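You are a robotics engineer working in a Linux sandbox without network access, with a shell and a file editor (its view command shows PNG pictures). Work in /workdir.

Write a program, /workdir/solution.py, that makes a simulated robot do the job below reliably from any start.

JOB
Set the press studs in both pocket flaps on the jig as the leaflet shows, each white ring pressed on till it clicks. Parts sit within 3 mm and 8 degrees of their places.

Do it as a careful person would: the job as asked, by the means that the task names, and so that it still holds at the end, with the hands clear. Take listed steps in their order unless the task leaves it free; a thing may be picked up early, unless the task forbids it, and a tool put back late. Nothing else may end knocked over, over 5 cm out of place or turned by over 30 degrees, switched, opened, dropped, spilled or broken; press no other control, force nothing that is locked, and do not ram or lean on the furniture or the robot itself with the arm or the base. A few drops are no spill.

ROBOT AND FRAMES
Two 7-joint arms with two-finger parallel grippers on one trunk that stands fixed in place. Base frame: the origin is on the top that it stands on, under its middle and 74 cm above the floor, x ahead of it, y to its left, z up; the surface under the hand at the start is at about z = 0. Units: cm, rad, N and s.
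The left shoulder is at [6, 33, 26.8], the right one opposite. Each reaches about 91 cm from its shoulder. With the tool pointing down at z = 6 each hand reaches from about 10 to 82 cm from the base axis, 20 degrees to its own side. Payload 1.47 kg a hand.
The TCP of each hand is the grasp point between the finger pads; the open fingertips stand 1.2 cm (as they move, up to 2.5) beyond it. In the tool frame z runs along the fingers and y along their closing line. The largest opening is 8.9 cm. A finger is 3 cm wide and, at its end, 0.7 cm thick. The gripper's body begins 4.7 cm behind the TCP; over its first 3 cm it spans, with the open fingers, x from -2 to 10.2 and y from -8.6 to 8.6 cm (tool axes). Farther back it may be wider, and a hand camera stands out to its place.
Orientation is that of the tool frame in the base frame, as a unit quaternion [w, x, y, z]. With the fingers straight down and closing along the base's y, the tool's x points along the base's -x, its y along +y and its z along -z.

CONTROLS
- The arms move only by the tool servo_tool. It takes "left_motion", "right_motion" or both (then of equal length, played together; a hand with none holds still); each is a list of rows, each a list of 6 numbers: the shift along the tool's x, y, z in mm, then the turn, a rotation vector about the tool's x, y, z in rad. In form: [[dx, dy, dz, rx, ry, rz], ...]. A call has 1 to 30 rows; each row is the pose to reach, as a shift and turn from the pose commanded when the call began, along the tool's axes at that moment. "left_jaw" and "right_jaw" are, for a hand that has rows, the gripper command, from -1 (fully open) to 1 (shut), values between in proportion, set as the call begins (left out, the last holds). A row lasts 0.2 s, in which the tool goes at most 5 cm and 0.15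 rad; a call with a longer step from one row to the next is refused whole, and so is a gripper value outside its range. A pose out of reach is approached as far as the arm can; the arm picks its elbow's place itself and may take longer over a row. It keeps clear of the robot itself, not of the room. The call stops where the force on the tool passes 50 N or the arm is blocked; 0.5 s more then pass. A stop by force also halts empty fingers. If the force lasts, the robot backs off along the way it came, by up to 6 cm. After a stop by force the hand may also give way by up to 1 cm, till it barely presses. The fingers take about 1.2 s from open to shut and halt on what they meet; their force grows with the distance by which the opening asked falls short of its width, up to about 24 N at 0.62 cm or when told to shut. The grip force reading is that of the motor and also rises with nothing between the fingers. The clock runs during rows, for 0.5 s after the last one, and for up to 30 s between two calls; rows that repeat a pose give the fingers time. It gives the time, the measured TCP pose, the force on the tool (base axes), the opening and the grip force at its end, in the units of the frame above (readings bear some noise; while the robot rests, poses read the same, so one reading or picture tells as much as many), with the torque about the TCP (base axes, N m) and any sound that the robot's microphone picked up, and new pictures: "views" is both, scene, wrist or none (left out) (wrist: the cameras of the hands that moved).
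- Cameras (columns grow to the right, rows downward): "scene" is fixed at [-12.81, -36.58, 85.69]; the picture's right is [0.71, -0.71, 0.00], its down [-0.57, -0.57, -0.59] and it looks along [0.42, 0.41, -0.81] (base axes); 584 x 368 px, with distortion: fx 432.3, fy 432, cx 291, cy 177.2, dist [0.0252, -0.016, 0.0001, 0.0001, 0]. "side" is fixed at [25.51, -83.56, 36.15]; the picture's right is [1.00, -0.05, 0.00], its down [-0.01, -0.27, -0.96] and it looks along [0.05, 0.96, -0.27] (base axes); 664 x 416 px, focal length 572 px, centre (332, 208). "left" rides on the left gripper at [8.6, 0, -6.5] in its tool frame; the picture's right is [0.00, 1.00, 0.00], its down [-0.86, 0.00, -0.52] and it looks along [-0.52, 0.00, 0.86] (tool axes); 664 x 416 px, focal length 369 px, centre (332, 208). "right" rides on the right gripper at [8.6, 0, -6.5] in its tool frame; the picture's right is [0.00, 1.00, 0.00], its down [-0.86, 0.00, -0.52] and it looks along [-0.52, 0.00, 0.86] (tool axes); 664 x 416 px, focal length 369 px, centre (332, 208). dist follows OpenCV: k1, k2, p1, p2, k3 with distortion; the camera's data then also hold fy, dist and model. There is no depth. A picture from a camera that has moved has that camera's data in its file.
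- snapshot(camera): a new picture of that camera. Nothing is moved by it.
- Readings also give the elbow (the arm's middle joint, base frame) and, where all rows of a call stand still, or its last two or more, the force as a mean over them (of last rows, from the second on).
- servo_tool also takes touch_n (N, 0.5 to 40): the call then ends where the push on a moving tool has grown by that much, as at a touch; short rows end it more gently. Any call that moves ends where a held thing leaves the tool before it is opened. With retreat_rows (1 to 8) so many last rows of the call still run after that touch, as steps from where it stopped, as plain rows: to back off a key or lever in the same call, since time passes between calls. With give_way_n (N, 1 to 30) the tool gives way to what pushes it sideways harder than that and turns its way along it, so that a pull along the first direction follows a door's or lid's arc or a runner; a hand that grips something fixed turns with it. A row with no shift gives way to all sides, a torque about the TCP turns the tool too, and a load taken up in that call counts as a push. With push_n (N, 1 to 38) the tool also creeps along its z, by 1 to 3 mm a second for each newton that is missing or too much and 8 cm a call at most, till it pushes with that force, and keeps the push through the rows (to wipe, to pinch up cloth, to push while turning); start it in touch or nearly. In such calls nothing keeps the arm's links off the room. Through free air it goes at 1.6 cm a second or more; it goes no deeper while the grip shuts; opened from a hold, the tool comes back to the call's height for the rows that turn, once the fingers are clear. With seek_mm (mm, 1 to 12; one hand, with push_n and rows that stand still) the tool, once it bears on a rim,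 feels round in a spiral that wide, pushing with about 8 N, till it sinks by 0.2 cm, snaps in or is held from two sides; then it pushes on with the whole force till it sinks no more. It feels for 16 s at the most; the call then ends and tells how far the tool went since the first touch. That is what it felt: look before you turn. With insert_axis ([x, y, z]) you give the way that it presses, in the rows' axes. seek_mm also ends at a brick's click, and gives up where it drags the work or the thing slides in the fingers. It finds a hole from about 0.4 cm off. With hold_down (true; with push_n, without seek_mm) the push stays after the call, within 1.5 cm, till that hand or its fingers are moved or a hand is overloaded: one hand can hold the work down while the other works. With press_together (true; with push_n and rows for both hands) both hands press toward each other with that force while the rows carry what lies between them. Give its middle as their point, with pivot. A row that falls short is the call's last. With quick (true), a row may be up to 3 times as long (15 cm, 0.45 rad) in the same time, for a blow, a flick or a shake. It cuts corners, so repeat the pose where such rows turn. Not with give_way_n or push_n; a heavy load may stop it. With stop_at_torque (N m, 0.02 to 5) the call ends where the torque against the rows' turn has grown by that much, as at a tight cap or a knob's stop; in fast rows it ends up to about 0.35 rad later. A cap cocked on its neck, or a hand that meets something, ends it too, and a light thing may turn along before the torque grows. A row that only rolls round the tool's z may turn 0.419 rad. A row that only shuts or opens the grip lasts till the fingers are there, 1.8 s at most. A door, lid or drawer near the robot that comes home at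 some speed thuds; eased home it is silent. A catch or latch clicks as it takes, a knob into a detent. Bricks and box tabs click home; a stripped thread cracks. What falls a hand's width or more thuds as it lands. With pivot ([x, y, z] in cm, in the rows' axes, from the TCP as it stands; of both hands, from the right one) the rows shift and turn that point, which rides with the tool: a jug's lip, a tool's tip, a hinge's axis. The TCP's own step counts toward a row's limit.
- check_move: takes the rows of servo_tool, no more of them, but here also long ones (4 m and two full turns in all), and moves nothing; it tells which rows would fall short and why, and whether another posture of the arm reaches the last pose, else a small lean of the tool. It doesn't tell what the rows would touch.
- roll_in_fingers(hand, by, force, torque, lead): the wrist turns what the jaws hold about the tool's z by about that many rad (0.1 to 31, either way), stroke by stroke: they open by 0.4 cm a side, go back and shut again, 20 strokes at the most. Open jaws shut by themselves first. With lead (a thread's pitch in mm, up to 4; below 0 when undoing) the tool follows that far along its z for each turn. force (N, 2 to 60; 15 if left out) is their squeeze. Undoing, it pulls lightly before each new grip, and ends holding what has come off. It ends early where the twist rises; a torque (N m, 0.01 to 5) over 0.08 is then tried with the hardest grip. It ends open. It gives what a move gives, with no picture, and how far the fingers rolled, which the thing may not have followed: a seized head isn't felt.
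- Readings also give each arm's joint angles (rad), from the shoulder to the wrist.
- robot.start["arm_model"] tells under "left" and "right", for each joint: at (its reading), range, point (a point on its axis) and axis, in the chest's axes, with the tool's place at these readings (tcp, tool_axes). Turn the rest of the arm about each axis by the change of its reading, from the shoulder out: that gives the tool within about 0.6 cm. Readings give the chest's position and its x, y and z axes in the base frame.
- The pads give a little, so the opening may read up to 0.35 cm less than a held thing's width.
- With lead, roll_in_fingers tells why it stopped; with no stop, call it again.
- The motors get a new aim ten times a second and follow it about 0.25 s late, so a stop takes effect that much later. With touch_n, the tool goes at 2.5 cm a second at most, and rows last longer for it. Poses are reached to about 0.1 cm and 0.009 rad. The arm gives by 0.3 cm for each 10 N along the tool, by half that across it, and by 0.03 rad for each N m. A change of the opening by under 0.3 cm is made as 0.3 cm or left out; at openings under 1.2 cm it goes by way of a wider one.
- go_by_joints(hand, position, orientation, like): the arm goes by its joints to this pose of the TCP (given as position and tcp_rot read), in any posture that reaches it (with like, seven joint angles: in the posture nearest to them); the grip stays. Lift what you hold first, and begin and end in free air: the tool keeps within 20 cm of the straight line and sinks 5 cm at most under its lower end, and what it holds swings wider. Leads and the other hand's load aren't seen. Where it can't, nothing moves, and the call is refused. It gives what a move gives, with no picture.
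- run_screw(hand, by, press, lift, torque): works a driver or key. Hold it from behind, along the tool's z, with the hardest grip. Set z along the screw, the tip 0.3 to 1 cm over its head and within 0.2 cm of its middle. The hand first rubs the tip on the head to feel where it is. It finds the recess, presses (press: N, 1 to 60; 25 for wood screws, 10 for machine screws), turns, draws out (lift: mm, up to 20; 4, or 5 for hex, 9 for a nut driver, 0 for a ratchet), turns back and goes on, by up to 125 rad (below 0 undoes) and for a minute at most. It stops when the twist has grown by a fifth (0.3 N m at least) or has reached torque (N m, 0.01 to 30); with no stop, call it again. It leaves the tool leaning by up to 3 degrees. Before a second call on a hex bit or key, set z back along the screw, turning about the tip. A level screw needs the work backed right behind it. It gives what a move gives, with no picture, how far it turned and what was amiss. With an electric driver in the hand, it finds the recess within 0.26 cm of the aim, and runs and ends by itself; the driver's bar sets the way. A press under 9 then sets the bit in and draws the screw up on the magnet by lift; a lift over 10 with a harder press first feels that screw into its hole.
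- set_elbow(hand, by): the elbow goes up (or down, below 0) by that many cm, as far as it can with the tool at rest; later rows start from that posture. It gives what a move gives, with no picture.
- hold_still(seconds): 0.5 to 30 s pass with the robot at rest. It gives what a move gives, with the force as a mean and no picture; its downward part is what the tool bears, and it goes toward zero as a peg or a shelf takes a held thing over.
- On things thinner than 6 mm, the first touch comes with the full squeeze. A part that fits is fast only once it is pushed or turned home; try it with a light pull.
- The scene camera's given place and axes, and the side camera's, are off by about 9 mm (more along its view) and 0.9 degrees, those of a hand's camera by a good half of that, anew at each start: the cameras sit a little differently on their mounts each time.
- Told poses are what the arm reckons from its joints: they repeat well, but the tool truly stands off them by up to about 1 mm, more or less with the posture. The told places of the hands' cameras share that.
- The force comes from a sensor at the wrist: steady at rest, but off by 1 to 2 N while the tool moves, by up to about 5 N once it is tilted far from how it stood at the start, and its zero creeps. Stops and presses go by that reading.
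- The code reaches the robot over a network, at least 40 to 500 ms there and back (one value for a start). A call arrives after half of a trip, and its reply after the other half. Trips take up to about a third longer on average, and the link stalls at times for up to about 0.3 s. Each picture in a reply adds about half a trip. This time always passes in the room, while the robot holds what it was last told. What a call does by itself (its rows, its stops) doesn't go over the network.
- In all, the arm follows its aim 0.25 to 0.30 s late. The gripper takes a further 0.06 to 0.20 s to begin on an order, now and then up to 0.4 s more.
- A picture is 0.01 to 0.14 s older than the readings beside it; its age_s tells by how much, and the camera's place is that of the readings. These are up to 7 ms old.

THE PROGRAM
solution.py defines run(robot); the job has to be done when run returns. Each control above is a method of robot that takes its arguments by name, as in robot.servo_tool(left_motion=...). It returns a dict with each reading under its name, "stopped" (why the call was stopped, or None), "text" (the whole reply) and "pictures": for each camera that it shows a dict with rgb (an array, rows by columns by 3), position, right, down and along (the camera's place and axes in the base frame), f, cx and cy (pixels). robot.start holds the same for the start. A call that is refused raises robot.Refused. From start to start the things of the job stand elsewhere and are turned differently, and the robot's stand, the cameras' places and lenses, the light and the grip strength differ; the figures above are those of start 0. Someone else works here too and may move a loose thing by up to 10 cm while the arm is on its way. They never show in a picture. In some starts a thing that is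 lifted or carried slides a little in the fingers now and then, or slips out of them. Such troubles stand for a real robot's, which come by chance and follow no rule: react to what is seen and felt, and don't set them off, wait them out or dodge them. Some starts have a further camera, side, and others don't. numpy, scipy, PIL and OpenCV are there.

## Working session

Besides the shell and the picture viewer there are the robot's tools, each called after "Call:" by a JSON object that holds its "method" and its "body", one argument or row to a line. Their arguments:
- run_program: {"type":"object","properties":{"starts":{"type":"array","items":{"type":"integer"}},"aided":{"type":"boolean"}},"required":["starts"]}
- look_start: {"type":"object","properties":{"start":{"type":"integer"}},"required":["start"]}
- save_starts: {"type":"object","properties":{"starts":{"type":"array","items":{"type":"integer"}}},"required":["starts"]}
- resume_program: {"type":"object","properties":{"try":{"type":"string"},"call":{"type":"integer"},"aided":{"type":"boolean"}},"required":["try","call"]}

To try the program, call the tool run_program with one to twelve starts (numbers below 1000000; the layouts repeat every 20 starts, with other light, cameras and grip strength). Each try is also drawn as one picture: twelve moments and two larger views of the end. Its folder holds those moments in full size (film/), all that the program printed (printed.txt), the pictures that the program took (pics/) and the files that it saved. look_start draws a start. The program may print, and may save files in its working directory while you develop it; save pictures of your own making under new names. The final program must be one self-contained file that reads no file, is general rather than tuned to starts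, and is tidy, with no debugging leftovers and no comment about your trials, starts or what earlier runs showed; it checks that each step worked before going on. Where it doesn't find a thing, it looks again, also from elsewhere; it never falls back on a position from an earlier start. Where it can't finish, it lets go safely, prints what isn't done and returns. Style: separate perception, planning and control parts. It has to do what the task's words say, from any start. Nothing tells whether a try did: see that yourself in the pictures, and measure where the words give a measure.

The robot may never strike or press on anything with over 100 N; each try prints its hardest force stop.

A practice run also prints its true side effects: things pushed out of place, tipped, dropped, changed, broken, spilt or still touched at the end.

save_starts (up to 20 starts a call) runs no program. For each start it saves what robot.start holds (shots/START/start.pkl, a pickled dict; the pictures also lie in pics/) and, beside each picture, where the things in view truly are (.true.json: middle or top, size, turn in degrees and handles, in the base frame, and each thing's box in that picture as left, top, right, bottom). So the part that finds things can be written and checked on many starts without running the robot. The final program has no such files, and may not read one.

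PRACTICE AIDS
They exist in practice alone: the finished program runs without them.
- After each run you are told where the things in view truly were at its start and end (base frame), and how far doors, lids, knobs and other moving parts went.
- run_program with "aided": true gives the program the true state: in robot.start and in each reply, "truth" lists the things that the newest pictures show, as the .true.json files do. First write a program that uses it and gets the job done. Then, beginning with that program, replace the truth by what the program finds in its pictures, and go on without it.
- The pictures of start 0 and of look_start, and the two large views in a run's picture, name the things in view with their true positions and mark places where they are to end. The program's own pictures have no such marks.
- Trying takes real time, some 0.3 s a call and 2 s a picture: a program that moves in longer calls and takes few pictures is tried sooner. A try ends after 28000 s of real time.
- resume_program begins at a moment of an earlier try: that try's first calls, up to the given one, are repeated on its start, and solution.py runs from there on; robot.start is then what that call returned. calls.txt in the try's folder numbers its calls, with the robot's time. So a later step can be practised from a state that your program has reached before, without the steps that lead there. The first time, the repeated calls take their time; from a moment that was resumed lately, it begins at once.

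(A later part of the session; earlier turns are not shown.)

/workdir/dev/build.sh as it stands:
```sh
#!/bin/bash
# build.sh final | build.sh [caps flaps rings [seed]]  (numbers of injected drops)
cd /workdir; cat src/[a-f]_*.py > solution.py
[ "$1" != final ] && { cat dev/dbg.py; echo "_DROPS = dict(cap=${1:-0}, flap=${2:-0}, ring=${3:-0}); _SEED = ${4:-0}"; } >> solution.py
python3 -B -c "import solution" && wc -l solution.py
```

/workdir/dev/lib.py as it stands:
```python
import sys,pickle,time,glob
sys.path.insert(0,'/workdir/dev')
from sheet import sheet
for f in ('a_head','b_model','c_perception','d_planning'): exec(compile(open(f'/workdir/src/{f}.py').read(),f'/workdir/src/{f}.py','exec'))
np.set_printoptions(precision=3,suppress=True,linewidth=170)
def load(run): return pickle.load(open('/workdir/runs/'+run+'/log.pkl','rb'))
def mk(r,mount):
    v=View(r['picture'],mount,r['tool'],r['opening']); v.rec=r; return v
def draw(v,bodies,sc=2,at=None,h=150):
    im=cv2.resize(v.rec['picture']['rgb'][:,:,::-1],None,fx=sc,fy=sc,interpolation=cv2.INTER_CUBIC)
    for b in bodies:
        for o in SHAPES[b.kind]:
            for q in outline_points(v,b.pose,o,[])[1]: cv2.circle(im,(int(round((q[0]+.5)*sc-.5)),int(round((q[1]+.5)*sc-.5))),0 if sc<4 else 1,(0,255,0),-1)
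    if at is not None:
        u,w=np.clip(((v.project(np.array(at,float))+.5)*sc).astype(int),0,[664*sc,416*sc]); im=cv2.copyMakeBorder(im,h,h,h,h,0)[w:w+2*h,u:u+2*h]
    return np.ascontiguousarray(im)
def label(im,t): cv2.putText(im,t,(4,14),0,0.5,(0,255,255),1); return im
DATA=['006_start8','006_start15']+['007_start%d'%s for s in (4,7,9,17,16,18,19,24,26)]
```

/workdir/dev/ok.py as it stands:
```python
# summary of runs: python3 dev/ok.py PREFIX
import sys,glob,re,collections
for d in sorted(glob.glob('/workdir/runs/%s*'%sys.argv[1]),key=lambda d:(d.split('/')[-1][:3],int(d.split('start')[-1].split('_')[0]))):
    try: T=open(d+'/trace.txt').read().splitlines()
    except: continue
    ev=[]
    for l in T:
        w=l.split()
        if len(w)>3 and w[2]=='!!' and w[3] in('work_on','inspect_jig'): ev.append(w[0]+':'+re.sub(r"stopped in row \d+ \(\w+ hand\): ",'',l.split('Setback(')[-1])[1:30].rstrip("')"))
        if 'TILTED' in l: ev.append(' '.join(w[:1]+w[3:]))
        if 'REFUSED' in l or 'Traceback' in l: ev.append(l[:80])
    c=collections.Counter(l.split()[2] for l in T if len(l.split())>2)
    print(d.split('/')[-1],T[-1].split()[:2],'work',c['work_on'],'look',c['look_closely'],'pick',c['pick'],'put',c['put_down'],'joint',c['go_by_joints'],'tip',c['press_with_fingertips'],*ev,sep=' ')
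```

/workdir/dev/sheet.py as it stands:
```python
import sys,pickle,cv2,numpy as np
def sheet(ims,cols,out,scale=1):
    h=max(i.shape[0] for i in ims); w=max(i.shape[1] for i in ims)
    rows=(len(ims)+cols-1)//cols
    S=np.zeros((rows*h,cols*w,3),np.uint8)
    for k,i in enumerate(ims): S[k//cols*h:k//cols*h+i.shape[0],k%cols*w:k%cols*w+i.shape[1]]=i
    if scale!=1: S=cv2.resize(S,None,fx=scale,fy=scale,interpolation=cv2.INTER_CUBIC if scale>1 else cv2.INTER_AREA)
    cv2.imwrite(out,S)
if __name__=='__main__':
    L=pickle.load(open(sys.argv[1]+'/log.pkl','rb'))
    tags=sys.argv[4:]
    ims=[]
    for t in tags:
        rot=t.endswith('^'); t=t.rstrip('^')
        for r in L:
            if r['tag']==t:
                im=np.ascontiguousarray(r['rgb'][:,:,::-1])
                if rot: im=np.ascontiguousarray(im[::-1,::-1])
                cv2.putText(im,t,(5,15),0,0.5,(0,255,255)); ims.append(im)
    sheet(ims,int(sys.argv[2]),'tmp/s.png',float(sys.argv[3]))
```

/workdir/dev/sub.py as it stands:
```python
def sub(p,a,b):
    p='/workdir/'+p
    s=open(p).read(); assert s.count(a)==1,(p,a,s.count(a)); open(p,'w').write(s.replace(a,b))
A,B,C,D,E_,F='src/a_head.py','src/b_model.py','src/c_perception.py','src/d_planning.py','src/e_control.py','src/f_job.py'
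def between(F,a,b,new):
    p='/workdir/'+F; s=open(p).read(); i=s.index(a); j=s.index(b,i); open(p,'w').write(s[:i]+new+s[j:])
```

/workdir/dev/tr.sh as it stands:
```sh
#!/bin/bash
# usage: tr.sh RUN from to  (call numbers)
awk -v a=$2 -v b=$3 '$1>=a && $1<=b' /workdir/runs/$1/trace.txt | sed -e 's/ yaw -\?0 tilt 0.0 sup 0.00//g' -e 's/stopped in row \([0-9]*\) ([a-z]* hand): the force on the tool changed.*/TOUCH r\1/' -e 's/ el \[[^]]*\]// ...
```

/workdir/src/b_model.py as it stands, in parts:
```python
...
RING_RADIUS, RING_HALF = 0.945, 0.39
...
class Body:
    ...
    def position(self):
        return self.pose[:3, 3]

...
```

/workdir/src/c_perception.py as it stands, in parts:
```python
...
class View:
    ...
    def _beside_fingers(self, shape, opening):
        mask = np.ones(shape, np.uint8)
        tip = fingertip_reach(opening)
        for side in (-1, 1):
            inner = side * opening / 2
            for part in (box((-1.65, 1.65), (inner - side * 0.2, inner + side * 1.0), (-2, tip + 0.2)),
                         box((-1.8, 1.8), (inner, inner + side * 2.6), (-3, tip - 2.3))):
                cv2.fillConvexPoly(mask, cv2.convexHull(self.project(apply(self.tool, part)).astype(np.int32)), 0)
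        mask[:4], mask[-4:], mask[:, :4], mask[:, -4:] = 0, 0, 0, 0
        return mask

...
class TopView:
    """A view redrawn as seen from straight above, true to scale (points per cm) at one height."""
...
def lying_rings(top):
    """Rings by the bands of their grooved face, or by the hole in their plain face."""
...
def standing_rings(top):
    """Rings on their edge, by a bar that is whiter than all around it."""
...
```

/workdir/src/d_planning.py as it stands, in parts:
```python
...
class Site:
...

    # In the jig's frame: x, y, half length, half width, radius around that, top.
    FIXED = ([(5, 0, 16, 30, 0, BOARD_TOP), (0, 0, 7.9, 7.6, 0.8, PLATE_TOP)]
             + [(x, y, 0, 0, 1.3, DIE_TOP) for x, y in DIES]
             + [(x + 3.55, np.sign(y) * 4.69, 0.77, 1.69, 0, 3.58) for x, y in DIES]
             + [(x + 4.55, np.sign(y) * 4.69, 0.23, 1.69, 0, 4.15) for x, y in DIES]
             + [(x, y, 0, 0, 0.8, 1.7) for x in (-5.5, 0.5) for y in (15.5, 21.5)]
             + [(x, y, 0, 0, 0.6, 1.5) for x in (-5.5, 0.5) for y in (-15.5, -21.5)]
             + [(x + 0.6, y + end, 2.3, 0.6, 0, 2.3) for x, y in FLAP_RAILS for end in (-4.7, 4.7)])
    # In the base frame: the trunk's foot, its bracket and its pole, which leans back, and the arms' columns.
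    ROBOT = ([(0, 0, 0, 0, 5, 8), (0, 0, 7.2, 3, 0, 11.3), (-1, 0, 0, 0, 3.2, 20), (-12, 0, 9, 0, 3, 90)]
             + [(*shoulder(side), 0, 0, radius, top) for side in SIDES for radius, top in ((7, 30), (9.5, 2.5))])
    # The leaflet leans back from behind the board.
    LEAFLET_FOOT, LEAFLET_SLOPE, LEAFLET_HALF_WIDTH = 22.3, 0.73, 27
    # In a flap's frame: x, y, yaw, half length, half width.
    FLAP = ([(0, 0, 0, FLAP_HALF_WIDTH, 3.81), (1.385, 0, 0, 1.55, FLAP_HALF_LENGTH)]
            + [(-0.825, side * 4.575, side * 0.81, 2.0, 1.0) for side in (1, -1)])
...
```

```bash
cd /workdir/dev; ./tr.sh 017_start32 358 500 190 | grep -v "refind.*prong\|refind .*<cap\|refind.*<flap" | head -130
```

```text
358 521 servo_tool right [30.32, -9.78, 3.62] F [0.3, -0.7, 0.2] w 1.88 27.7 None 
359 523 -> True
359 523 grip [0.71 0. 2.44] axis [ 0. 0. -1.]
359 523 -> True
359 523 carry_over the far right ring -1.57
361 526 servo_tool right [34.45, -3.29, 8.98] F [0.0, -0.5, 0.0] w 0.0 0.0 DROP ring 
361 526 !! carry_over Setback('DROP ring')
361 526 !! work_on Setback('DROP ring')
361 526 let_go 
362 527 servo_tool right [34.46, -3.29, 8.98] F [0.1, -0.6, -0.1] w 2.88 0.0 None 
362 527 inspect_jig 
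367 533 fit [v91 v92] [<jig [31.22 0.59 0. ] yaw 0 tilt 0.0 sup 0.99> <flap [27.27 0.54 3.74] yaw 1 tilt 0.0 sup 0.75> <flap [35.64 0.61 3.74] yaw -0 tilt 0.0 sup 0.68>]
367 533 state ccccffr--- jig [31.22 0.59 0. ] y0 l0 mount [ 0.33 0.13 0.21 -0.23 -0.15 -0.67]
367 533 work_on the far right ring
367 533 refind [v91 v92] <ring [34.31 -2.62 4.59] yaw 0 tilt 3.8 sup 0.26> step [-0.12 -0.03 0.11 -0.07 -0.01 -0. ]
367 533 fetch ring
370 536 TILTED ring [34.1, -3.3, 4.7] 32
370 536 spot_loose v93 -> [<ring [ 25.84 -20.98 1.89]> <ring [ 31.81 -20.98 1.89]> <ring [50.82 4.55 1.29]>]
370 536 take <ring [50.82 4.55 1.29]>
370 536 use right
370 536 look_closely <ring [50.82 4.55 1.29]>
389 570 -> False
389 570 take <ring [ 31.81 -20.98 1.89]>
389 570 use right
389 570 look_closely <ring [ 31.81 -20.98 1.89]>
396 580 -> <ring [ 31.74 -20.95 1.82] yaw -0 tilt 0.0 sup 1.00>
397 580 pick <ring [ 31.74 -20.95 1.82] yaw -0 tilt 0.0 sup 1.00> <grasp [ 31.74 -20.95 4.15] y-150 l-0 open 3.0 cost 0.0>
399 585 truth [('ring', [31.7, -21.0, 1.9], 0, array([-0.09, 0.02, 7.09]))]
399 585 refind [v100] <ring [ 31.76 -20.97 1.82] yaw -0 tilt 0.0 sup 0.98> step [ 0.02 -0.03 -0. 0. 0. 0. ]
401 590 servo_tool right [31.74, -20.96, 4.17] F [0.2, -0.2, 0.0] w 1.88 27.5 None 
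402 592 -> True
402 592 grip [0.01 0. 2.35] axis [ 0. 0. -1.]
402 592 -> True
402 592 carry_over the far right ring -2.62
404 595 truth [('ring', [34.1, -3.3, 4.7], 32, array([-0.56, 0.5 , 4.24])), ('ring', [34.3, -2.6, 6.6], 0, array([-0.04, -0.01, 2.34]))]
404 595 refind [v101] <ring [34.33 -2.61 6.53] yaw -150 tilt 3.2 sup 0.78> step [ 0.03 0.01 -0.06 -0. 0.06 0. ]
404 595 -> v101
404 595 grip [-0.01 0.01 2.41] axis [-0.06 0. -1. ]
404 595 lower_to [34.43 -2.57 6.69] y-150 l-0 1.40 0.20
406 598 servo_tool right [34.32, -2.56, 8.04] F [0.1, -0.9, 0.5] w 1.88 28.0 TOUCH r4
406 598 -> 1.35
406 598 carry_over the far right ring -2.62
408 599 truth [('ring', [34.0, -3.5, 4.6], 26, array([-0.82, 0.57, 4.36])), ('ring', [34.4, -2.6, 6.7], 0, array([-0.03, -0.01, 2.26]))]
408 599 refind [v102] <ring [34.41 -2.62 6.61] yaw -150 tilt 3.9 sup 0.77> step [ 0.01 -0. 0.07 0. 0.01 -0. ]
408 599 -> v102
408 599 grip [-0.03 0.01 2.35] axis [-0.07 -0. -1. ]
408 599 lower_to [34.46 -2.58 6.63] y-150 l-0 1.40 0.20
410 602 servo_tool right [34.51, -2.58, 8.02] F [0.3, -0.5, 0.8] w 1.88 28.5 TOUCH r4
410 602 -> 1.39
410 602 carry_over the far right ring -2.62
412 603 truth [('ring', [33.9, -3.5, 4.6], 26, array([-0.95, 0.49, 4.41])), ('ring', [34.5, -2.6, 6.7], 0, array([0.02, 0.01, 2.31]))]
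412 603 refind [v103] <ring [34.46 -2.61 6.67] yaw -150 tilt 3.8 sup 0.80> step [-0.01 -0.01 0. 0. -0. 0. ]
412 603 -> v103
412 603 grip [-0.02 0. 2.34] axis [-0.07 0. -1. ]
412 603 lower_to [34.45 -2.56 6.62] y-150 l-0 1.40 0.20
414 606 servo_tool right [34.47, -2.6, 8.03] F [0.2, -0.6, -0.3] w 1.88 28.2 TOUCH r3
414 606 -> 1.41
414 606 !! work_on Setback('the ring does not go over the prong')
414 606 put_down 
419 614 let_go 
420 615 servo_tool right [33.95, -11.76, 3.78] F [0.2, -0.1, -0.3] w 2.8 0.0 None 
421 617 -> <ring [ 33.77 -11.9 1.29]>
421 617 inspect_jig 
424 624 go_by_joints right [31.62, -0.87, 14.95] F [0.3, -0.7, 0.0] w 1.6 0.2 [ 1. -0.1 -0.1 2.4 -0. 0.8 -0.9] None 
427 628 fit [v104 v105] [<jig [31.22 0.58 0. ] yaw 0 tilt 0.0 sup 1.00> <flap [27.27 0.53 3.74] yaw 1 tilt 0.0 sup 0.74> <flap [35.65 0.62 3.74] yaw -0 tilt 0.0 sup 0.66>]
427 628 state ccccffr--- jig [31.22 0.58 0. ] y0 l0 mount [ 0.33 0.13 0.21 -0.23 -0.15 -0.67]
427 628 work_on the far right ring
427 628 refind [v104 v105] <ring [34.45 -2.64 4.14] yaw 0 tilt 1.4 sup 0.18> step [ 0.01 -0.03 -0.34 -0.02 0.01 -0. ]
427 628 fetch ring
430 631 TILTED ring [33.9, -3.5, 4.6] 25
430 631 spot_loose v106 -> [<ring [ 25.88 -21.02 1.89]> <ring [ 33.86 -11.91 1.29]> <ring [47.78 -8.91 1.29]> <ring [33.83 -3.64 4.29]> <ring [50.95 4.51 1.29]>]
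430 631 take <ring [33.83 -3.64 4.29]>
430 631 use right
430 631 look_closely <ring [33.83 -3.64 4.29]>
436 638 -> <ring [33.91 -3.44 4.64] yaw -5 tilt 27.0 sup 0.89>
437 638 pick <ring [33.91 -3.44 4.64] yaw -5 tilt 27.0 sup 0.89> <grasp [33.91 -3.44 6.79] y-111 l-0 open 2.7 cost 0.0>
439 642 truth [('cap', [34.4, -2.6, 4.0], 0, array([0.98, 0.14, 8.05])), ('ring', [33.9, -3.5, 4.6], 25, array([-0.04, 0.01, 7. ]))]
439 642 refind [v109] <ring [33.97 -3.43 4.64] yaw -5 tilt 27.0 sup 0.75> step [ 0.06 0.02 -0.01 -0. 0. 0. ]
441 647 servo_tool right [33.99, -3.38, 6.81] F [0.3, -0.6, 0.3] w 1.84 27.5 None 
442 649 -> True
442 649 grip [-0.05 0. 2.17] axis [-0.45 0. -0.89]
442 649 -> True
442 649 put_down 
446 657 let_go 
447 658 servo_tool right [39.04, -11.21, 3.92] F [-1.3, 1.1, 0.1] w 2.72 0.0 None 
450 663 -> <ring [ 38.28 -11.89 1.29]>
450 663 take <ring [ 38.28 -11.89 1.29]>
450 663 use right
450 663 look_closely <ring [ 38.28 -11.89 1.29]>
457 671 -> <ring [ 38.24 -11.93 1.24] yaw -0 tilt 0.0 sup 0.93>
458 671 pick <ring [ 38.24 -11.93 1.24] yaw -0 tilt 0.0 sup 0.93> <grasp [ 38.24 -11.93 3.57] y-110 l-0 open 3.0 cost 0.0>
460 673 truth [('ring', [38.2, -12.0, 1.3], 0, array([-0.11, -0.07, 7.64]))]
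460 673 refind [v112] <ring [ 38.24 -11.92 1.24] yaw -0 tilt 0.0 sup 0.91> step [-0.01 0. -0. 0. 0. 0. ]
461 677 servo_tool right [38.19, -11.91, 3.91] F [0.5, 0.0, 0.0] w 2.96 0.0 TOUCH r15
461 677 !! pick Setback('the fingers met something beside the ring')
461 677 !! take Setback('the fingers met something beside the ring')
461 677 !! fetch Setback('the fingers met something beside the ring')
461 677 !! work_on Setback('the fingers met something beside the ring')
461 677 inspect_jig 
467 687 fit [v113 v114] [<jig [31.23 0.59 0. ] yaw 0 tilt 0.0 sup 0.99> <flap [27.27 0.54 3.74] yaw 1 tilt 0.0 sup 0.72> <flap [35.68 0.61 3.74] yaw -0 tilt 0.0 sup 0.70>]
467 687 state ccccffr--- jig [31.23 0.59 0. ] y0 l0 mount [ 0.33 0.13 0.21 -0.23 -0.15 -0.67]
467 687 work_on the far right ring
467 687 refind [v113 v114] <ring [34.14 -2.76 4.3 ] yaw 0 tilt 2.3 sup 0.16> step [-0.3 -0.16 -0.18 0.04 0.02 0. ]
467 687 fetch ring
470 690 spot_loose v115 -> [<ring [ 25.84 -21.01 1.89]> <ring [ 38.24 -11.9 1.29]> <ring [ 33.82 -11.82 1.29]> <ring [50.99 4.27 1.29]>]
470 690 take <ring [ 33.82 -11.82 1.29]>
470 690 use right
470 690 look_closely <ring [ 33.82 -11.82 1.29]>
477 699 -> <ring [ 33.83 -11.77 1.29] yaw -0 tilt 0.0 sup 0.91>
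478 699 pick <ring [ 33.83 -11.77 1.29] yaw -0 tilt 0.0 sup 0.91> <grasp [ 33.83 -11.77 3.62] y-70 l-0 open 3.0 cost 0.0>
480 701 truth [('ring', [33.8, -11.9, 1.3], 0, array([-0.14, -0.03, 7.75]))]
480 701 refind [v118] <ring [ 33.83 -11.77 1.29] yaw -0 tilt 0.0 sup 0.93> step [ 0. 0. -0. 0. 0. 0.]
482 706 servo_tool right [33.8, -11.75, 3.57] F [0.3, -0.3, -0.2] w 1.88 28.4 None 
483 709 -> True
483 709 grip [-0.03 0. 2.28] axis [ 0. 0. -1.]
483 709 -> True
483 709 carry_over the far right ring -1.22
485 710 truth [('ring', [34.4, -2.7, 6.7], 0, array([-0.1 , -0.06, 2.29]))]
485 710 refind [v119] <ring [34.43 -2.66 6.62] yaw -70 tilt 2.2 sup 0.72> step [ 0.04 -0.01 -0.09 0. 0.03 -0. ]
485 710 -> v119
485 710 grip [-0.07 -0.01 2.37] axis [-0.03 -0. -1. ]
485 710 lower_to [34.45 -2.47 6.65] y-70 l-0 1.40 0.20
487 716 servo_tool right [34.49, -2.48, 6.7] F [0.2, -0.9, 1.2] w 1.88 28.3 TOUCH r17
487 716 -> 0.05
488 717 servo_tool right [34.51, -2.44, 6.47] F [-6.3, -7.4, 19.4] w 1.88 27.7 None snap
489 718 let_go 
490 720 servo_tool right [34.48, -2.47, 6.47] F [0.4, -0.5, -0.3] w 2.8 0.1 None 
491 722 inspect_jig 
496 728 fit [v120 v121] [<jig [31.22 0.6 0. ] yaw 0 tilt 0.0 sup 0.99> <flap [27.26 0.54 3.74] yaw 1 tilt 0.0 sup 0.72> <flap [35.72 0.66 3.74] yaw 0 tilt 0.0 sup 0.68>]
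496 728 state ccccffrr-- jig [31.22 0.6 0. ] y0 l0 mount [ 0.33 0.13 0.21 -0.23 -0.15 -0.67]
```

```bash
cd /workdir/dev; cat > v1.py <<'EOF'
from lib import *
run=sys.argv[1]; L=load(run)['views']
ims=[]
for i in map(int,sys.argv[2:]):
    v=mk(L[i],L[i]['mount']); ims.append(label(draw(v,[],1),'v%d'%i))
while len(ims)%2: ims.append(ims[-1]*0)
cv2.imwrite('/workdir/tmp/s.png',np.vstack([np.hstack(ims[k:k+2]) for k in range(0,len(ims),2)]))
EOF
python3 v1.py 017_start32 93 94 111 112
```

```text
(no output)
```

View /workdir/tmp/s.png

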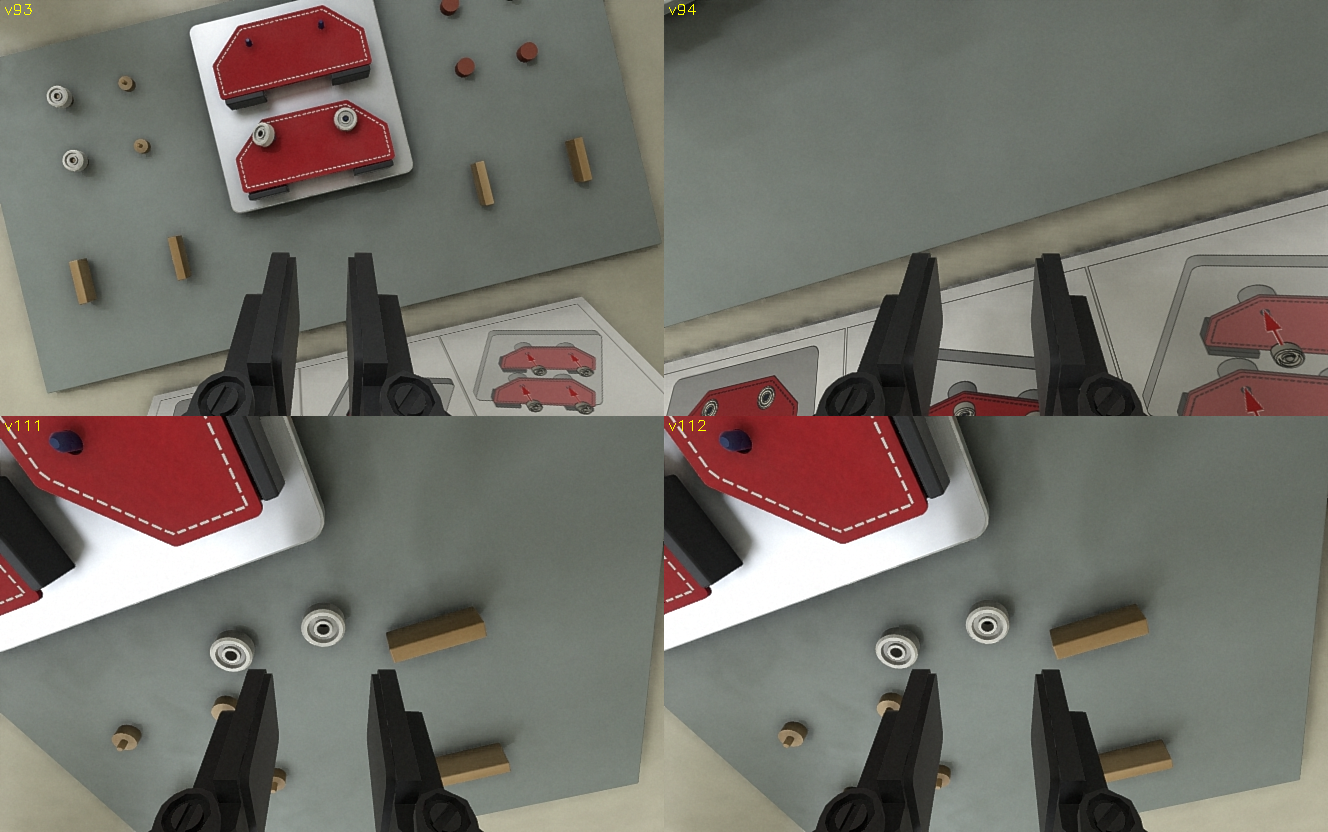

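```bash
cd /workdir/dev; cat > t17.py <<'EOF'
from lib import *
run=sys.argv[1]; L=load(run)['views']; ims=[]
for i in map(int,sys.argv[2:]):
    v=mk(L[i],L[i]['mount']); top=TopView(v,1.3+RING_HALF,12)
    a,b=lying_rings(top),standing_rings(top)
    print(i,'lying',[x.position[:2].round(1).tolist() for x in a],'standing',[x.position[:2].round(1).tolist() for x in b])
    im=draw(v,a+b,1); im[v.clear==0]=im[v.clear==0]//2+np.array([80,0,0],np.uint8); ims.append(im)
cv2.imwrite('/workdir/tmp/s.png',np.hstack(ims))
EOF
python3 t17.py 017_start32 93 106; cat t9.py
```

```text
93 lying [[25.6, -21.4], [31.6, -21.4], [33.8, 4.1], [33.8, 4.1], [50.8, 4.6]] standing []
106 lying [[25.6, -21.4], [33.9, -11.9], [33.8, 4.0], [33.9, -11.8], [47.8, -8.9], [33.1, -4.1], [33.8, 4.0], [50.9, 4.5]] standing []
# ring spotting on logged views: misses and false spots
from lib import *
import os,collections
ims=[]; tot=collections.Counter(); t0=time.time(); n=0
for run in [os.path.basename(p) for a in sys.argv[1:] for p in sorted(glob.glob('/workdir/runs/'+a+'*'))]:
    L=load(run)['views']
    J=next((t for r in L for t in r['truth'] or [] if 'jig' in t['name']),None)
    ks=[k for k,r in enumerate(L) if r['tag'] in('fetch',)]; ks=ks[::max(1,len(ks)//5)]+[k for k,r in enumerate(L) if r['tag']=='look_closely'][-2:]
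    bx=max(b[1][0,3] for r in L for b in r.get('bodies',[]) if b[0]=='cap' and r['tag']=='inspect_jig' and b[2]>.8)-3.2
    for k in ks:
        r=L[k]; v=mk(r,r['mount']); n+=1
        T=[t for t in r['truth'] if t['name'].endswith('ring')]
        S=spot_rings(v,1.3)
        P=[v.project(np.array(t['centre'],float)) for t in T]
        sc=v.focal/(v.camera[2,3]-1.3)
        for s in S:
            if s.position[0]<bx+22 and min(distance(s.position,shoulder(q)) for q in SIDES)>11 and min([np.linalg.norm(v.project(s.position)-p) for p in P]+[999])>1.3*sc:
                tot['fp']+=1; ims.append(label(draw(v,[],2,s.position,50),f'F{run[-2:]} {s.support:.2f}'))
        for t,p in zip(T,P):
            if v.shows(v.project(np.array(t['centre'])+box((-1,1),(-1,1),(0,)))).all() and distance(t['centre'],v.camera[:3,3])<v.camera[2,3]:
                tot['vis']+=1
                if min([np.linalg.norm(v.project(s.position)-p) for s in S]+[999])>1.0*sc:
                    tot['miss']+=1; ims.append(label(draw(v,[],2,t['centre'],50),f'M{run[-2:]} v{k}'))
print(tot,n,(time.time()-t0)/n)
sheet(ims[:120],12,'/workdir/tmp/s.png',1)
```

View /workdir/tmp/s.png

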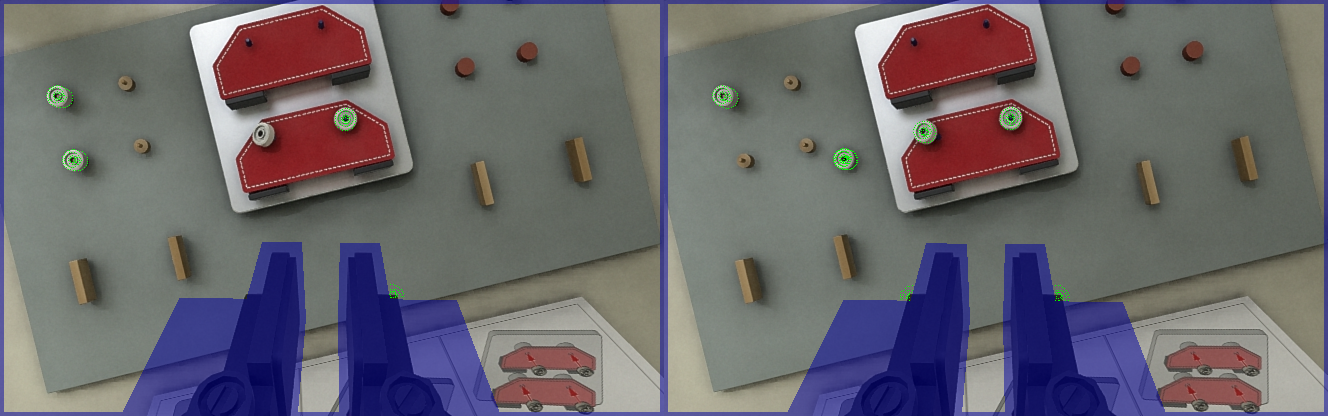

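```bash
cd /workdir/dev; cat > e10.py <<'EOF'
from sub import *
sub(C, "(-3, tip - 2.3)", "(-3, tip - 1.9)")
sub(D, "(x + 0.6, y + end, 2.3, 0.6, 0, 2.3)", "(x + 0.6, y + end, 2.3, 0.6, 0.25, 2.3)")
EOF
python3 e10.py; python3 t17.py 017_start32 93 106; ./build.sh 4 1 2 1
```

```text
93 lying [[25.6, -21.4], [31.6, -21.4], [33.8, 4.1], [33.8, 4.1]] standing []
106 lying [[25.6, -21.4], [33.9, -11.9], [33.8, 4.0], [33.9, -11.8], [33.1, -4.1], [33.8, 4.0]] standing []
1549 solution.py
```

Call:
{"method": "run_program", "body": {
  "starts": [21,24,27,29,30,31],
  "aided": true
}}

```text
start 21: the program ran to its end; ended at 688 s after 462 calls; force stops 0; side effects: none; picture: runs/018_start21/film.png
truly, at the start (base frame, cm): sewn pocket flap middle [37.2, 14.5, 2.4], turned -87.0 degrees; sewn pocket flap middle [37.2, -23.5, 2.4], turned -93.0 degrees; stud cap middle [23.3, 14.8, 1.6], turned -80.0 degrees; stud cap middle [11.7, 8.9, 0.7], turned 110.0 degrees; stud cap middle [29.5, 12.4, 1.6], turned -6.0 degrees; stud cap middle [43.0, -5.5, 1.6], turned 173.0 degrees; stud ring middle [20.7, -20.0, 1.9], turned -90.0 degrees; stud ring middle [20.7, -26.0, 1.9], turned -90.0 degrees; stud ring middle [26.7, -20.0, 1.9], turned -90.0 degrees; stud ring middle [26.7, -26.0, 1.9], turned -90.0 degrees; press stud leaflet middle [58.7, -4.5, 13.3], turned -90.0 degrees; press stud board middle [31.2, -4.5, 1.2], turned -90.0 degrees; stud jig middle [26.2, -4.5, 2.5], turned -90.0 degrees
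truly, at the end (base frame, cm): sewn pocket flap middle [22.2, -4.4, 3.8], turned -90.0 degrees; sewn pocket flap middle [30.7, -4.5, 3.8], turned -90.0 degrees; stud cap middle [21.0, -1.2, 4.0], turned -40.0 degrees; stud cap middle [21.0, -7.7, 4.0], turned -166.0 degrees; stud cap middle [29.5, -7.7, 4.0], turned 26.0 degrees; stud cap middle [29.5, -1.3, 4.0], turned -95.0 degrees; stud ring middle [20.7, -20.0, 1.9], turned -90.0 degrees; stud ring middle [20.7, -26.0, 1.9], turned -90.0 degrees; stud ring middle [29.5, -1.3, 4.3], turned -78.0 degrees; stud ring middle [29.5, -7.7, 4.3], turned -93.0 degrees; stud jig middle [26.2, -4.5, 2.5], turned -90.0 degrees; press stud board middle [31.2, -4.5, 1.2], turned -90.0 degrees; press stud leaflet middle [58.7, -4.5, 13.3], turned -90.0 degrees
Trying again: DROP cap
Trying again: DROP cap
Trying again: DROP cap
Trying again: DROP flap
Trying again: stopped in row 3 (right hand): the held thing left the tool; the commanded pose is now the measured one
Trying again: DROP ring
Trying again: the jig was not seen clearly
Trying again: the jig was not seen clearly
Trying again: the jig was not seen clearly
Trying again: the jig was not seen clearly
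Trying again: the jig was not seen clearly
Trying again: the jig was not seen clearly
Trying again: the jig was not seen clearly
Trying again: the jig was not seen clearly
Trying again: the jig was not seen clearly
Trying again: the jig was not seen clearly
Not done: the near left ring, the near right ring

start 24: the program ran to its end; ended at 1312 s after 821 calls; force stops 0; side effects: none; picture: runs/018_start24/film.png
truly, at the start (base frame, cm): sewn pocket flap middle [42.2, 14.5, 2.4], turned -87.0 degrees; sewn pocket flap middle [42.2, -23.5, 2.4], turned -93.0 degrees; stud cap middle [25.4, 23.8, 1.6], turned -54.0 degrees; stud cap middle [19.3, 17.8, 1.0], turned 156.0 degrees; stud cap middle [50.7, 14.2, 1.6], turned 30.0 degrees; stud cap middle [32.5, 15.8, 2.0], turned 32.0 degrees; stud ring middle [25.7, -20.0, 1.9], turned -90.0 degrees; stud ring middle [25.7, -26.0, 1.9], turned -90.0 degrees; stud ring middle [31.7, -20.0, 1.9], turned -90.0 degrees; stud ring middle [31.7, -26.0, 1.9], turned -90.0 degrees; press stud leaflet middle [63.7, -3.7, 13.3], turned -91.0 degrees; press stud board middle [36.2, -4.5, 1.2], turned -90.0 degrees; stud jig middle [31.2, -4.5, 2.5], turned -90.0 degrees
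truly, at the end (base frame, cm): sewn pocket flap middle [35.7, -4.5, 3.8], turned -90.0 degrees; sewn pocket flap middle [27.2, -4.5, 3.8], turned -90.0 degrees; stud cap middle [26.0, -1.2, 4.0], turned -17.0 degrees; stud cap middle [26.0, -7.6, 4.0], turned 167.0 degrees; stud cap middle [34.5, -7.7, 4.0], turned 68.0 degrees; stud cap middle [34.5, -1.3, 4.0], turned 23.0 degrees; stud ring middle [33.4, -11.3, 3.3], turned 130.0 degrees; stud ring middle [26.0, -1.2, 4.4], turned -88.0 degrees; stud ring middle [34.5, -1.3, 4.3], turned -92.0 degrees; stud ring middle [34.5, -7.7, 4.3], turned -90.0 degrees; stud jig middle [31.2, -4.5, 2.5], turned -90.0 degrees; press stud board middle [36.2, -4.5, 1.2], turned -90.0 degrees; press stud leaflet middle [63.7, -3.7, 13.3], turned -91.0 degrees
Trying again: DROP cap
Trying again: DROP cap
Trying again: DROP flap
Trying again: DROP ring
Trying again: DROP ring
Trying again: the fingers met something beside the ring
Trying again: the fingers met something beside the ring
Trying again: the fingers met something beside the ring
Trying again: the fingers met something beside the ring
Trying again: the fingers met something beside the ring
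Trying again: the fingers met something beside the ring
Trying again: the fingers met something beside the ring
Trying again: the fingers met something beside the ring
Trying again: the fingers met something beside the ring
Trying again: the fingers met something beside the ring
Not done: the near right ring

start 27: the program ran to its end; ended at 1007 s after 568 calls; force stops 0; side effects: none; picture: runs/018_start27/film.png
truly, at the start (base frame, cm): sewn pocket flap middle [42.2, 19.5, 2.4], turned -87.0 degrees; sewn pocket flap middle [42.2, -18.5, 2.4], turned -93.0 degrees; stud cap middle [16.1, 10.9, 0.7], turned 63.0 degrees; stud cap middle [31.1, 24.2, 1.6], turned -145.0 degrees; stud cap middle [43.3, 9.8, 1.6], turned -74.0 degrees; stud cap middle [32.1, 20.2, 1.9], turned -92.0 degrees; stud ring middle [25.7, -15.0, 1.9], turned -90.0 degrees; stud ring middle [25.7, -21.0, 1.9], turned -90.0 degrees; stud ring middle [31.7, -15.0, 1.9], turned -90.0 degrees; stud ring middle [31.7, -21.0, 1.9], turned -90.0 degrees; stud jig middle [31.2, 0.5, 2.5], turned -90.0 degrees; press stud leaflet middle [63.7, 0.5, 13.3], turned -90.0 degrees; press stud board middle [36.2, 0.5, 1.2], turned -90.0 degrees
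truly, at the end (base frame, cm): sewn pocket flap middle [27.2, 0.4, 3.8], turned -91.0 degrees; sewn pocket flap middle [35.5, 0.5, 3.8], turned -90.0 degrees; stud cap middle [26.0, -2.7, 4.0], turned 95.0 degrees; stud cap middle [26.0, 3.7, 4.0], turned 84.0 degrees; stud cap middle [34.4, 3.8, 4.0], turned -24.0 degrees; stud cap middle [34.4, -2.6, 4.0], turned -47.0 degrees; stud ring middle [34.4, -2.6, 4.3], turned -90.0 degrees; stud ring middle [26.0, -2.7, 4.3], turned -85.0 degrees; stud ring middle [34.4, 3.8, 4.3], turned -76.0 degrees; stud ring middle [26.0, 3.7, 4.3], turned -94.0 degrees; stud jig middle [31.2, 0.5, 2.5], turned -90.0 degrees; press stud board middle [36.2, 0.5, 1.2], turned -90.0 degrees; press stud leaflet middle [63.7, 0.5, 13.3], turned -90.0 degrees
Trying again: stopped in row 14 (right hand): the held thing left the tool; the commanded pose is now the measured one
Trying again: DROP cap
Trying again: a cap had to be pushed free
Trying again: DROP cap
Trying again: a cap had to be pushed free
Trying again: DROP cap
Trying again: DROP cap
Trying again: stopped in row 4 (right hand): the held thing left the tool; the commanded pose is now the measured one
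Trying again: DROP ring
Trying again: DROP ring
Trying again: stopped in row 6 (right hand): the held thing left the tool; the commanded pose is now the measured one
All four press studs are set.

start 29: the program ran to its end; ended at 364 s after 268 calls; force stops 0; side effects: none; picture: runs/018_start29/film.png
truly, at the start (base frame, cm): sewn pocket flap middle [42.2, 9.5, 2.4], turned -87.0 degrees; sewn pocket flap middle [42.2, -28.5, 2.4], turned -93.0 degrees; stud cap middle [19.2, 16.7, 1.0], turned 154.0 degrees; stud cap middle [16.5, -15.0, 0.7], turned 130.0 degrees; stud cap middle [44.5, -2.3, 1.6], turned 98.0 degrees; stud cap middle [46.0, -17.8, 1.6], turned 83.0 degrees; stud ring middle [25.7, -25.0, 1.9], turned -90.0 degrees; stud ring middle [25.7, -31.0, 1.9], turned -90.0 degrees; stud ring middle [31.7, -25.0, 1.9], turned -90.0 degrees; stud ring middle [31.7, -31.0, 1.9], turned -90.0 degrees; stud jig middle [31.2, -9.5, 2.5], turned -90.0 degrees; press stud board middle [36.2, -9.5, 1.2], turned -90.0 degrees; press stud leaflet middle [63.6, -8.2, 13.3], turned -90.0 degrees
truly, at the end (base frame, cm): sewn pocket flap middle [42.2, 9.5, 2.4], turned -87.0 degrees; sewn pocket flap middle [42.2, -28.5, 2.4], turned -93.0 degrees; stud cap middle [19.2, 16.7, 1.0], turned 154.0 degrees; stud cap middle [31.8, -11.3, 2.8], turned -54.0 degrees; stud cap middle [34.5, -6.3, 4.0], turned 167.0 degrees; stud cap middle [46.0, -17.8, 1.6], turned 83.0 degrees; stud ring middle [25.7, -25.0, 1.9], turned -90.0 degrees; stud ring middle [25.7, -31.0, 1.9], turned -90.0 degrees; stud ring middle [31.7, -25.0, 1.9], turned -90.0 degrees; stud ring middle [31.7, -31.0, 1.9], turned -90.0 degrees; stud jig middle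 [31.2, -9.5, 2.5], turned -90.0 degrees; press stud board middle [36.2, -9.5, 1.2], turned -90.0 degrees; press stud leaflet middle [63.6, -8.2, 13.3], turned -90.0 degrees
Trying again: DROP cap
Trying again: DROP cap
Trying again: a cap had to be pushed free
Trying again: a cap had to be pushed free
Trying again: a cap had to be pushed free
Trying again: a cap had to be pushed free
Trying again: a cap had to be pushed free
Trying again: a cap had to be pushed free
Trying again: a cap had to be pushed free
Trying again: a cap had to be pushed free
Trying again: a cap had to be pushed free
Not done: the far right cap, the near left cap, the near right cap, the near flap, the far flap, the far left ring, the far right ring, the near left ring, the near right ring

start 30: the program ran to its end; ended at 1222 s after 797 calls; force stops 0; side effects: none; picture: runs/018_start30/film.png
truly, at the start (base frame, cm): sewn pocket flap middle [37.2, 19.5, 2.4], turned -87.0 degrees; sewn pocket flap middle [37.2, -18.5, 2.4], turned -93.0 degrees; stud cap middle [24.1, 22.0, 1.6], turned -56.0 degrees; stud cap middle [16.2, 12.2, 1.6], turned 33.0 degrees; stud cap middle [45.5, 22.3, 1.6], turned 157.0 degrees; stud cap middle [29.8, 13.6, 1.6], turned 16.0 degrees; stud ring middle [20.7, -15.0, 1.9], turned -90.0 degrees; stud ring middle [20.7, -21.0, 1.9], turned -90.0 degrees; stud ring middle [26.7, -15.0, 1.9], turned -90.0 degrees; stud ring middle [26.7, -21.0, 1.9], turned -90.0 degrees; press stud leaflet middle [59.5, -2.2, 13.3], turned -91.0 degrees; press stud board middle [31.2, 0.5, 1.2], turned -90.0 degrees; stud jig middle [26.2, 0.5, 2.5], turned -90.0 degrees
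truly, at the end (base frame, cm): sewn pocket flap middle [30.7, 0.5, 3.8], turned -90.0 degrees; sewn pocket flap middle [22.2, 0.6, 3.8], turned -90.0 degrees; stud cap middle [29.4, 3.7, 4.0], turned 25.0 degrees; stud cap middle [21.0, 3.8, 4.0], turned 61.0 degrees; stud cap middle [29.5, -2.6, 4.0], turned 12.0 degrees; stud cap middle [21.0, -2.6, 4.0], turned 92.0 degrees; stud ring middle [29.5, -2.6, 4.3], turned -80.0 degrees; stud ring middle [21.0, -2.6, 4.3], turned -90.0 degrees; stud ring middle [29.4, 3.7, 4.3], turned -86.0 degrees; stud ring middle [21.0, 3.8, 4.3], turned -94.0 degrees; stud jig middle [26.2, 0.5, 2.5], turned -90.0 degrees; press stud board middle [31.2, 0.5, 1.2], turned -90.0 degrees; press stud leaflet middle [59.5, -2.2, 13.3], turned -91.0 degrees
Trying again: DROP cap
Trying again: DROP cap
Trying again: DROP cap
Trying again: DROP cap
Trying again: no cap could be taken
Trying again: no cap could be taken
Trying again: no cap could be taken
Trying again: no cap could be taken
Trying again: no cap could be taken
Trying again: DROP flap
Trying again: DROP ring
Trying again: DROP ring
All four press studs are set.

start 31: the program ran to its end; ended at 742 s after 523 calls; force stops 0; side effects: none; picture: runs/018_start31/film.png
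truly, at the start (base frame, cm): sewn pocket flap middle [37.2, 9.5, 2.4], turned -87.0 degrees; sewn pocket flap middle [37.2, -28.5, 2.4], turned -93.0 degrees; stud cap middle [17.9, 2.4, 1.6], turned 131.0 degrees; stud cap middle [24.4, 17.3, 1.6], turned -85.0 degrees; stud cap middle [46.1, 0.0, 1.6], turned 120.0 degrees; stud cap middle [45.7, -12.0, 1.6], turned -176.0 degrees; stud ring middle [20.7, -25.0, 1.9], turned -90.0 degrees; stud ring middle [20.7, -31.0, 1.9], turned -90.0 degrees; stud ring middle [26.7, -25.0, 1.9], turned -90.0 degrees; stud ring middle [26.7, -31.0, 1.9], turned -90.0 degrees; press stud leaflet middle [59.3, -5.9, 13.3], turned -88.0 degrees; press stud board middle [31.2, -9.5, 1.2], turned -90.0 degrees; stud jig middle [26.2, -9.5, 2.5], turned -90.0 degrees
truly, at the end (base frame, cm): sewn pocket flap middle [30.5, -9.5, 3.8], turned -90.0 degrees; sewn pocket flap middle [22.2, -9.5, 3.8], turned -90.0 degrees; stud cap middle [21.0, -12.7, 4.0], turned -171.0 degrees; stud cap middle [21.1, -6.3, 4.0], turned -46.0 degrees; stud cap middle [29.4, -12.6, 4.0], turned 147.0 degrees; stud cap middle [29.4, -6.3, 4.0], turned -18.0 degrees; stud ring middle [21.1, -6.3, 4.3], turned -92.0 degrees; stud ring middle [21.0, -12.7, 4.3], turned -93.0 degrees; stud ring middle [29.4, -6.3, 4.3], turned -94.0 degrees; stud ring middle [29.4, -12.6, 4.3], turned -81.0 degrees; stud jig middle [26.2, -9.5, 2.5], turned -90.0 degrees; press stud board middle [31.2, -9.5, 1.2], turned -90.0 degrees; press stud leaflet middle [59.3, -5.9, 13.3], turned -88.0 degrees
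Trying again: DROP cap
Trying again: DROP cap
Trying again: DROP cap
Trying again: DROP cap
Trying again: DROP flap
Trying again: DROP ring
Trying again: DROP ring
All four press studs are set.
```

```bash
cd /workdir/dev; python3 ok.py 018 | cut -c1-700; grep -n "fit \[" ../runs/018_start21/trace.txt | tail -22 | head -8 | cut -c1-260
```

```text
018_start21 ['461', '684'] work 13 look 13 pick 13 put 1 joint 7 tip 0 35:DROP cap 114:DROP cap 142:DROP cap 197:DROP flap 206 flap [24.6, -1.0, 4.2] 8 265:the held thing left the tool; 290:DROP ring 371:the jig was not seen clearly 381:the jig was not seen clearly 391:the jig was not seen clearly 401:the jig was not seen clearly 411:the jig was not seen clearly 421:the jig was not seen clearly 431:the jig was not seen clearly 441:the jig was not seen clearly 451:the jig was not seen clearly 461:the jig was not seen clearly
018_start24 ['820', '1306'] work 24 look 27 pick 26 put 2 joint 7 tip 0 21 cap [19.3, 17.8, 1.0] 37 21 cap [32.5, 15.8, 2.0] 43 125 cap [16.5, 14.9, 0.5] 131 154:DROP cap 185:DROP cap 270:DROP flap 373:DROP ring 382 ring [33.3, -11.3, 3.3] 90 424:DROP ring 493:the fingers met something bes 528:the fingers met something bes 566:the fingers met something bes 604:the fingers met something bes 642:the fingers met something bes 680:the fingers met something bes 717:the fingers met something bes 751:the fingers met something bes 785:the fingers met something bes 820:the fingers met something bes
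018_start27 ['567', '1002'] work 21 look 22 pick 20 put 2 joint 7 tip 0 21 cap [32.1, 20.2, 1.9] 30 34:the held thing left the tool; 56:DROP cap 65 cap [31.9, 4.2, 2.8] 132 81:a cap had to be pushed free 90 cap [31.1, 1.9, 2.8] 131 125:DROP cap 144:a cap had to be pushed free 167:DROP cap 190:DROP cap 199 cap [34.7, 3.8, 4.1] 10 240:the held thing left the tool; 403:DROP ring 453:DROP ring 531:the held thing left the tool;
018_start29 ['267', '358'] work 12 look 13 pick 3 put 0 joint 3 tip 0 21 cap [19.2, 16.7, 1.0] 35 82:DROP cap 91 cap [34.1, -12.6, 4.1] 9 105:DROP cap 114 cap [31.8, -11.3, 2.8] 132 123:a cap had to be pushed free 141:a cap had to be pushed free 159:a cap had to be pushed free 177:a cap had to be pushed free 195:a cap had to be pushed free 213:a cap had to be pushed free 231:a cap had to be pushed free 249:a cap had to be pushed free 267:a cap had to be pushed free
018_start30 ['796', '1218'] work 22 look 27 pick 27 put 2 joint 10 tip 0 34:DROP cap 57:DROP cap 66 cap [29.4, 7.0, 2.8] 132 136:DROP cap 158:DROP cap 278:no cap could be taken 327:no cap could be taken 377:no cap could be taken 426:no cap could be taken 470:no cap could be taken 572:DROP flap 581 flap [32.0, 3.9, 4.5] 6 667:DROP ring 719:DROP ring
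018_start31 ['522', '738'] work 18 look 19 pick 19 put 2 joint 7 tip 0 38:DROP cap 61:DROP cap 70 cap [29.7, -6.3, 4.1] 9 83:DROP cap 92 cap [29.4, -6.5, 4.3] 90 132:DROP cap 262:DROP flap 271 flap [27.5, -13.1, 4.6] 7 363:DROP ring 414:DROP ring
31: 41    62  fit [v10 v11] [<jig [26.17 -4.6   0.  ] yaw -0 tilt 0.0 sup 0.95>]
59: 67   101  fit [v17 v18] [<jig [26.18 -4.6   0.  ] yaw -0 tilt 0.0 sup 0.93>]
88: 93   141  fit [v24 v25] [<jig [26.19 -4.6   0.  ] yaw -0 tilt 0.0 sup 0.93>]
113:121   180  fit [v31 v32] [<jig [26.18 -4.6   0.  ] yaw -0 tilt 0.0 sup 0.91>]
138:148   217  fit [v38 v39] [<jig [26.2 -4.6  0. ] yaw -0 tilt 0.0 sup 0.91>]
170:180   266  fit [v46 v47] [<jig [26.17 -4.61  0.  ] yaw -0 tilt 0.0 sup 0.91>]
197:203   302  fit [v52 v53] [<jig [26.2  -4.58  0.  ] yaw -0 tilt 0.0 sup 0.88>]
243:247   371  fit [v62 v63] [<jig [26.21 -4.59  0.  ] yaw -0 tilt 0.0 sup 0.92>]
```

```bash
cd /workdir/dev; grep "fit \[" ../runs/018_start21/trace.txt | tail -26 | cut -c1-230 | head -12; ./tr.sh 018_start21 355 372 | tail -22
```

```text
 17    24  fit [v1 v2 v3 v4 v5] [<jig [26.18 -4.6   0.  ] yaw -0 tilt 0.0 sup 0.92>]
 41    62  fit [v10 v11] [<jig [26.17 -4.6   0.  ] yaw -0 tilt 0.0 sup 0.95>]
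 67   101  fit [v17 v18] [<jig [26.18 -4.6   0.  ] yaw -0 tilt 0.0 sup 0.93>]
 93   141  fit [v24 v25] [<jig [26.19 -4.6   0.  ] yaw -0 tilt 0.0 sup 0.93>]
121   180  fit [v31 v32] [<jig [26.18 -4.6   0.  ] yaw -0 tilt 0.0 sup 0.91>]
148   217  fit [v38 v39] [<jig [26.2 -4.6  0. ] yaw -0 tilt 0.0 sup 0.91>]
180   266  fit [v46 v47] [<jig [26.17 -4.61  0.  ] yaw -0 tilt 0.0 sup 0.91>]
203   302  fit [v52 v53] [<jig [26.2  -4.58  0.  ] yaw -0 tilt 0.0 sup 0.88>]
247   371  fit [v62 v63] [<jig [26.21 -4.59  0.  ] yaw -0 tilt 0.0 sup 0.92>]
273   410  fit [v69 v70] [<jig [26.18 -4.62  0.  ] yaw -0 tilt 0.0 sup 0.93> <flap [22.2  -4.5   3.74] yaw 0 tilt 0.0 sup 0.74>]
296   442  fit [v75 v76] [<jig [26.18 -4.62  0.  ] yaw -0 tilt 0.0 sup 0.98> <flap [22.2  -4.5   3.74] yaw 0 tilt 0.0 sup 0.74> <flap [30.62 -4.51  3.74] yaw 1 tilt 0.0 sup 0.67>]
326   487  fit [v82 v83] [<jig [26.17 -4.61  0.  ] yaw -0 tilt 0.0 sup 0.98> <flap [22.2  -4.49  3.74] yaw 0 tilt 0.0 sup 0.73> <flap [30.7  -4.55  3.74] yaw 1 tilt 0.0 sup 0.69>]
357 532 spot_loose v91 -> [<ring [ 20.57 -26.28 1.89]> <ring [ 20.57 -20.22 1.89]>]
357 532 take <ring [ 20.57 -20.22 1.89]>
357 532 use left
359 538 go_by_joints right [38.01, -27.05, 50.01] F [-0.6, -0.1, 0.2] w 1.56 0.0 [ 0.2 -0.3 -0. 1.6 -0. 1.9 -1.9] None 
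360 540 go_by_joints left [26.12, -4.62, 21.95] F [-0.3, 0.1, -0.1] w 8.89 0.1 [ 1. -0.1 0.1 2.2 0. 1.1 -1.1] None 
371 556 fit [v92 v93 v94 v95 v96] [<jig [25.37 -4.62 0. ] yaw -1 tilt 0.0 sup 0.24> <flap [22.34 -4.38 3.74] yaw 0 tilt 0.0 sup 0.68> <flap [30.88 -4.45 3.74] yaw 0 tilt 
371 556 !! use Setback('the jig was not seen clearly')
371 556 !! take Setback('the jig was not seen clearly')
371 556 !! fetch Setback('the jig was not seen clearly')
371 556 !! work_on Setback('the jig was not seen clearly')
371 556 inspect_jig 
```

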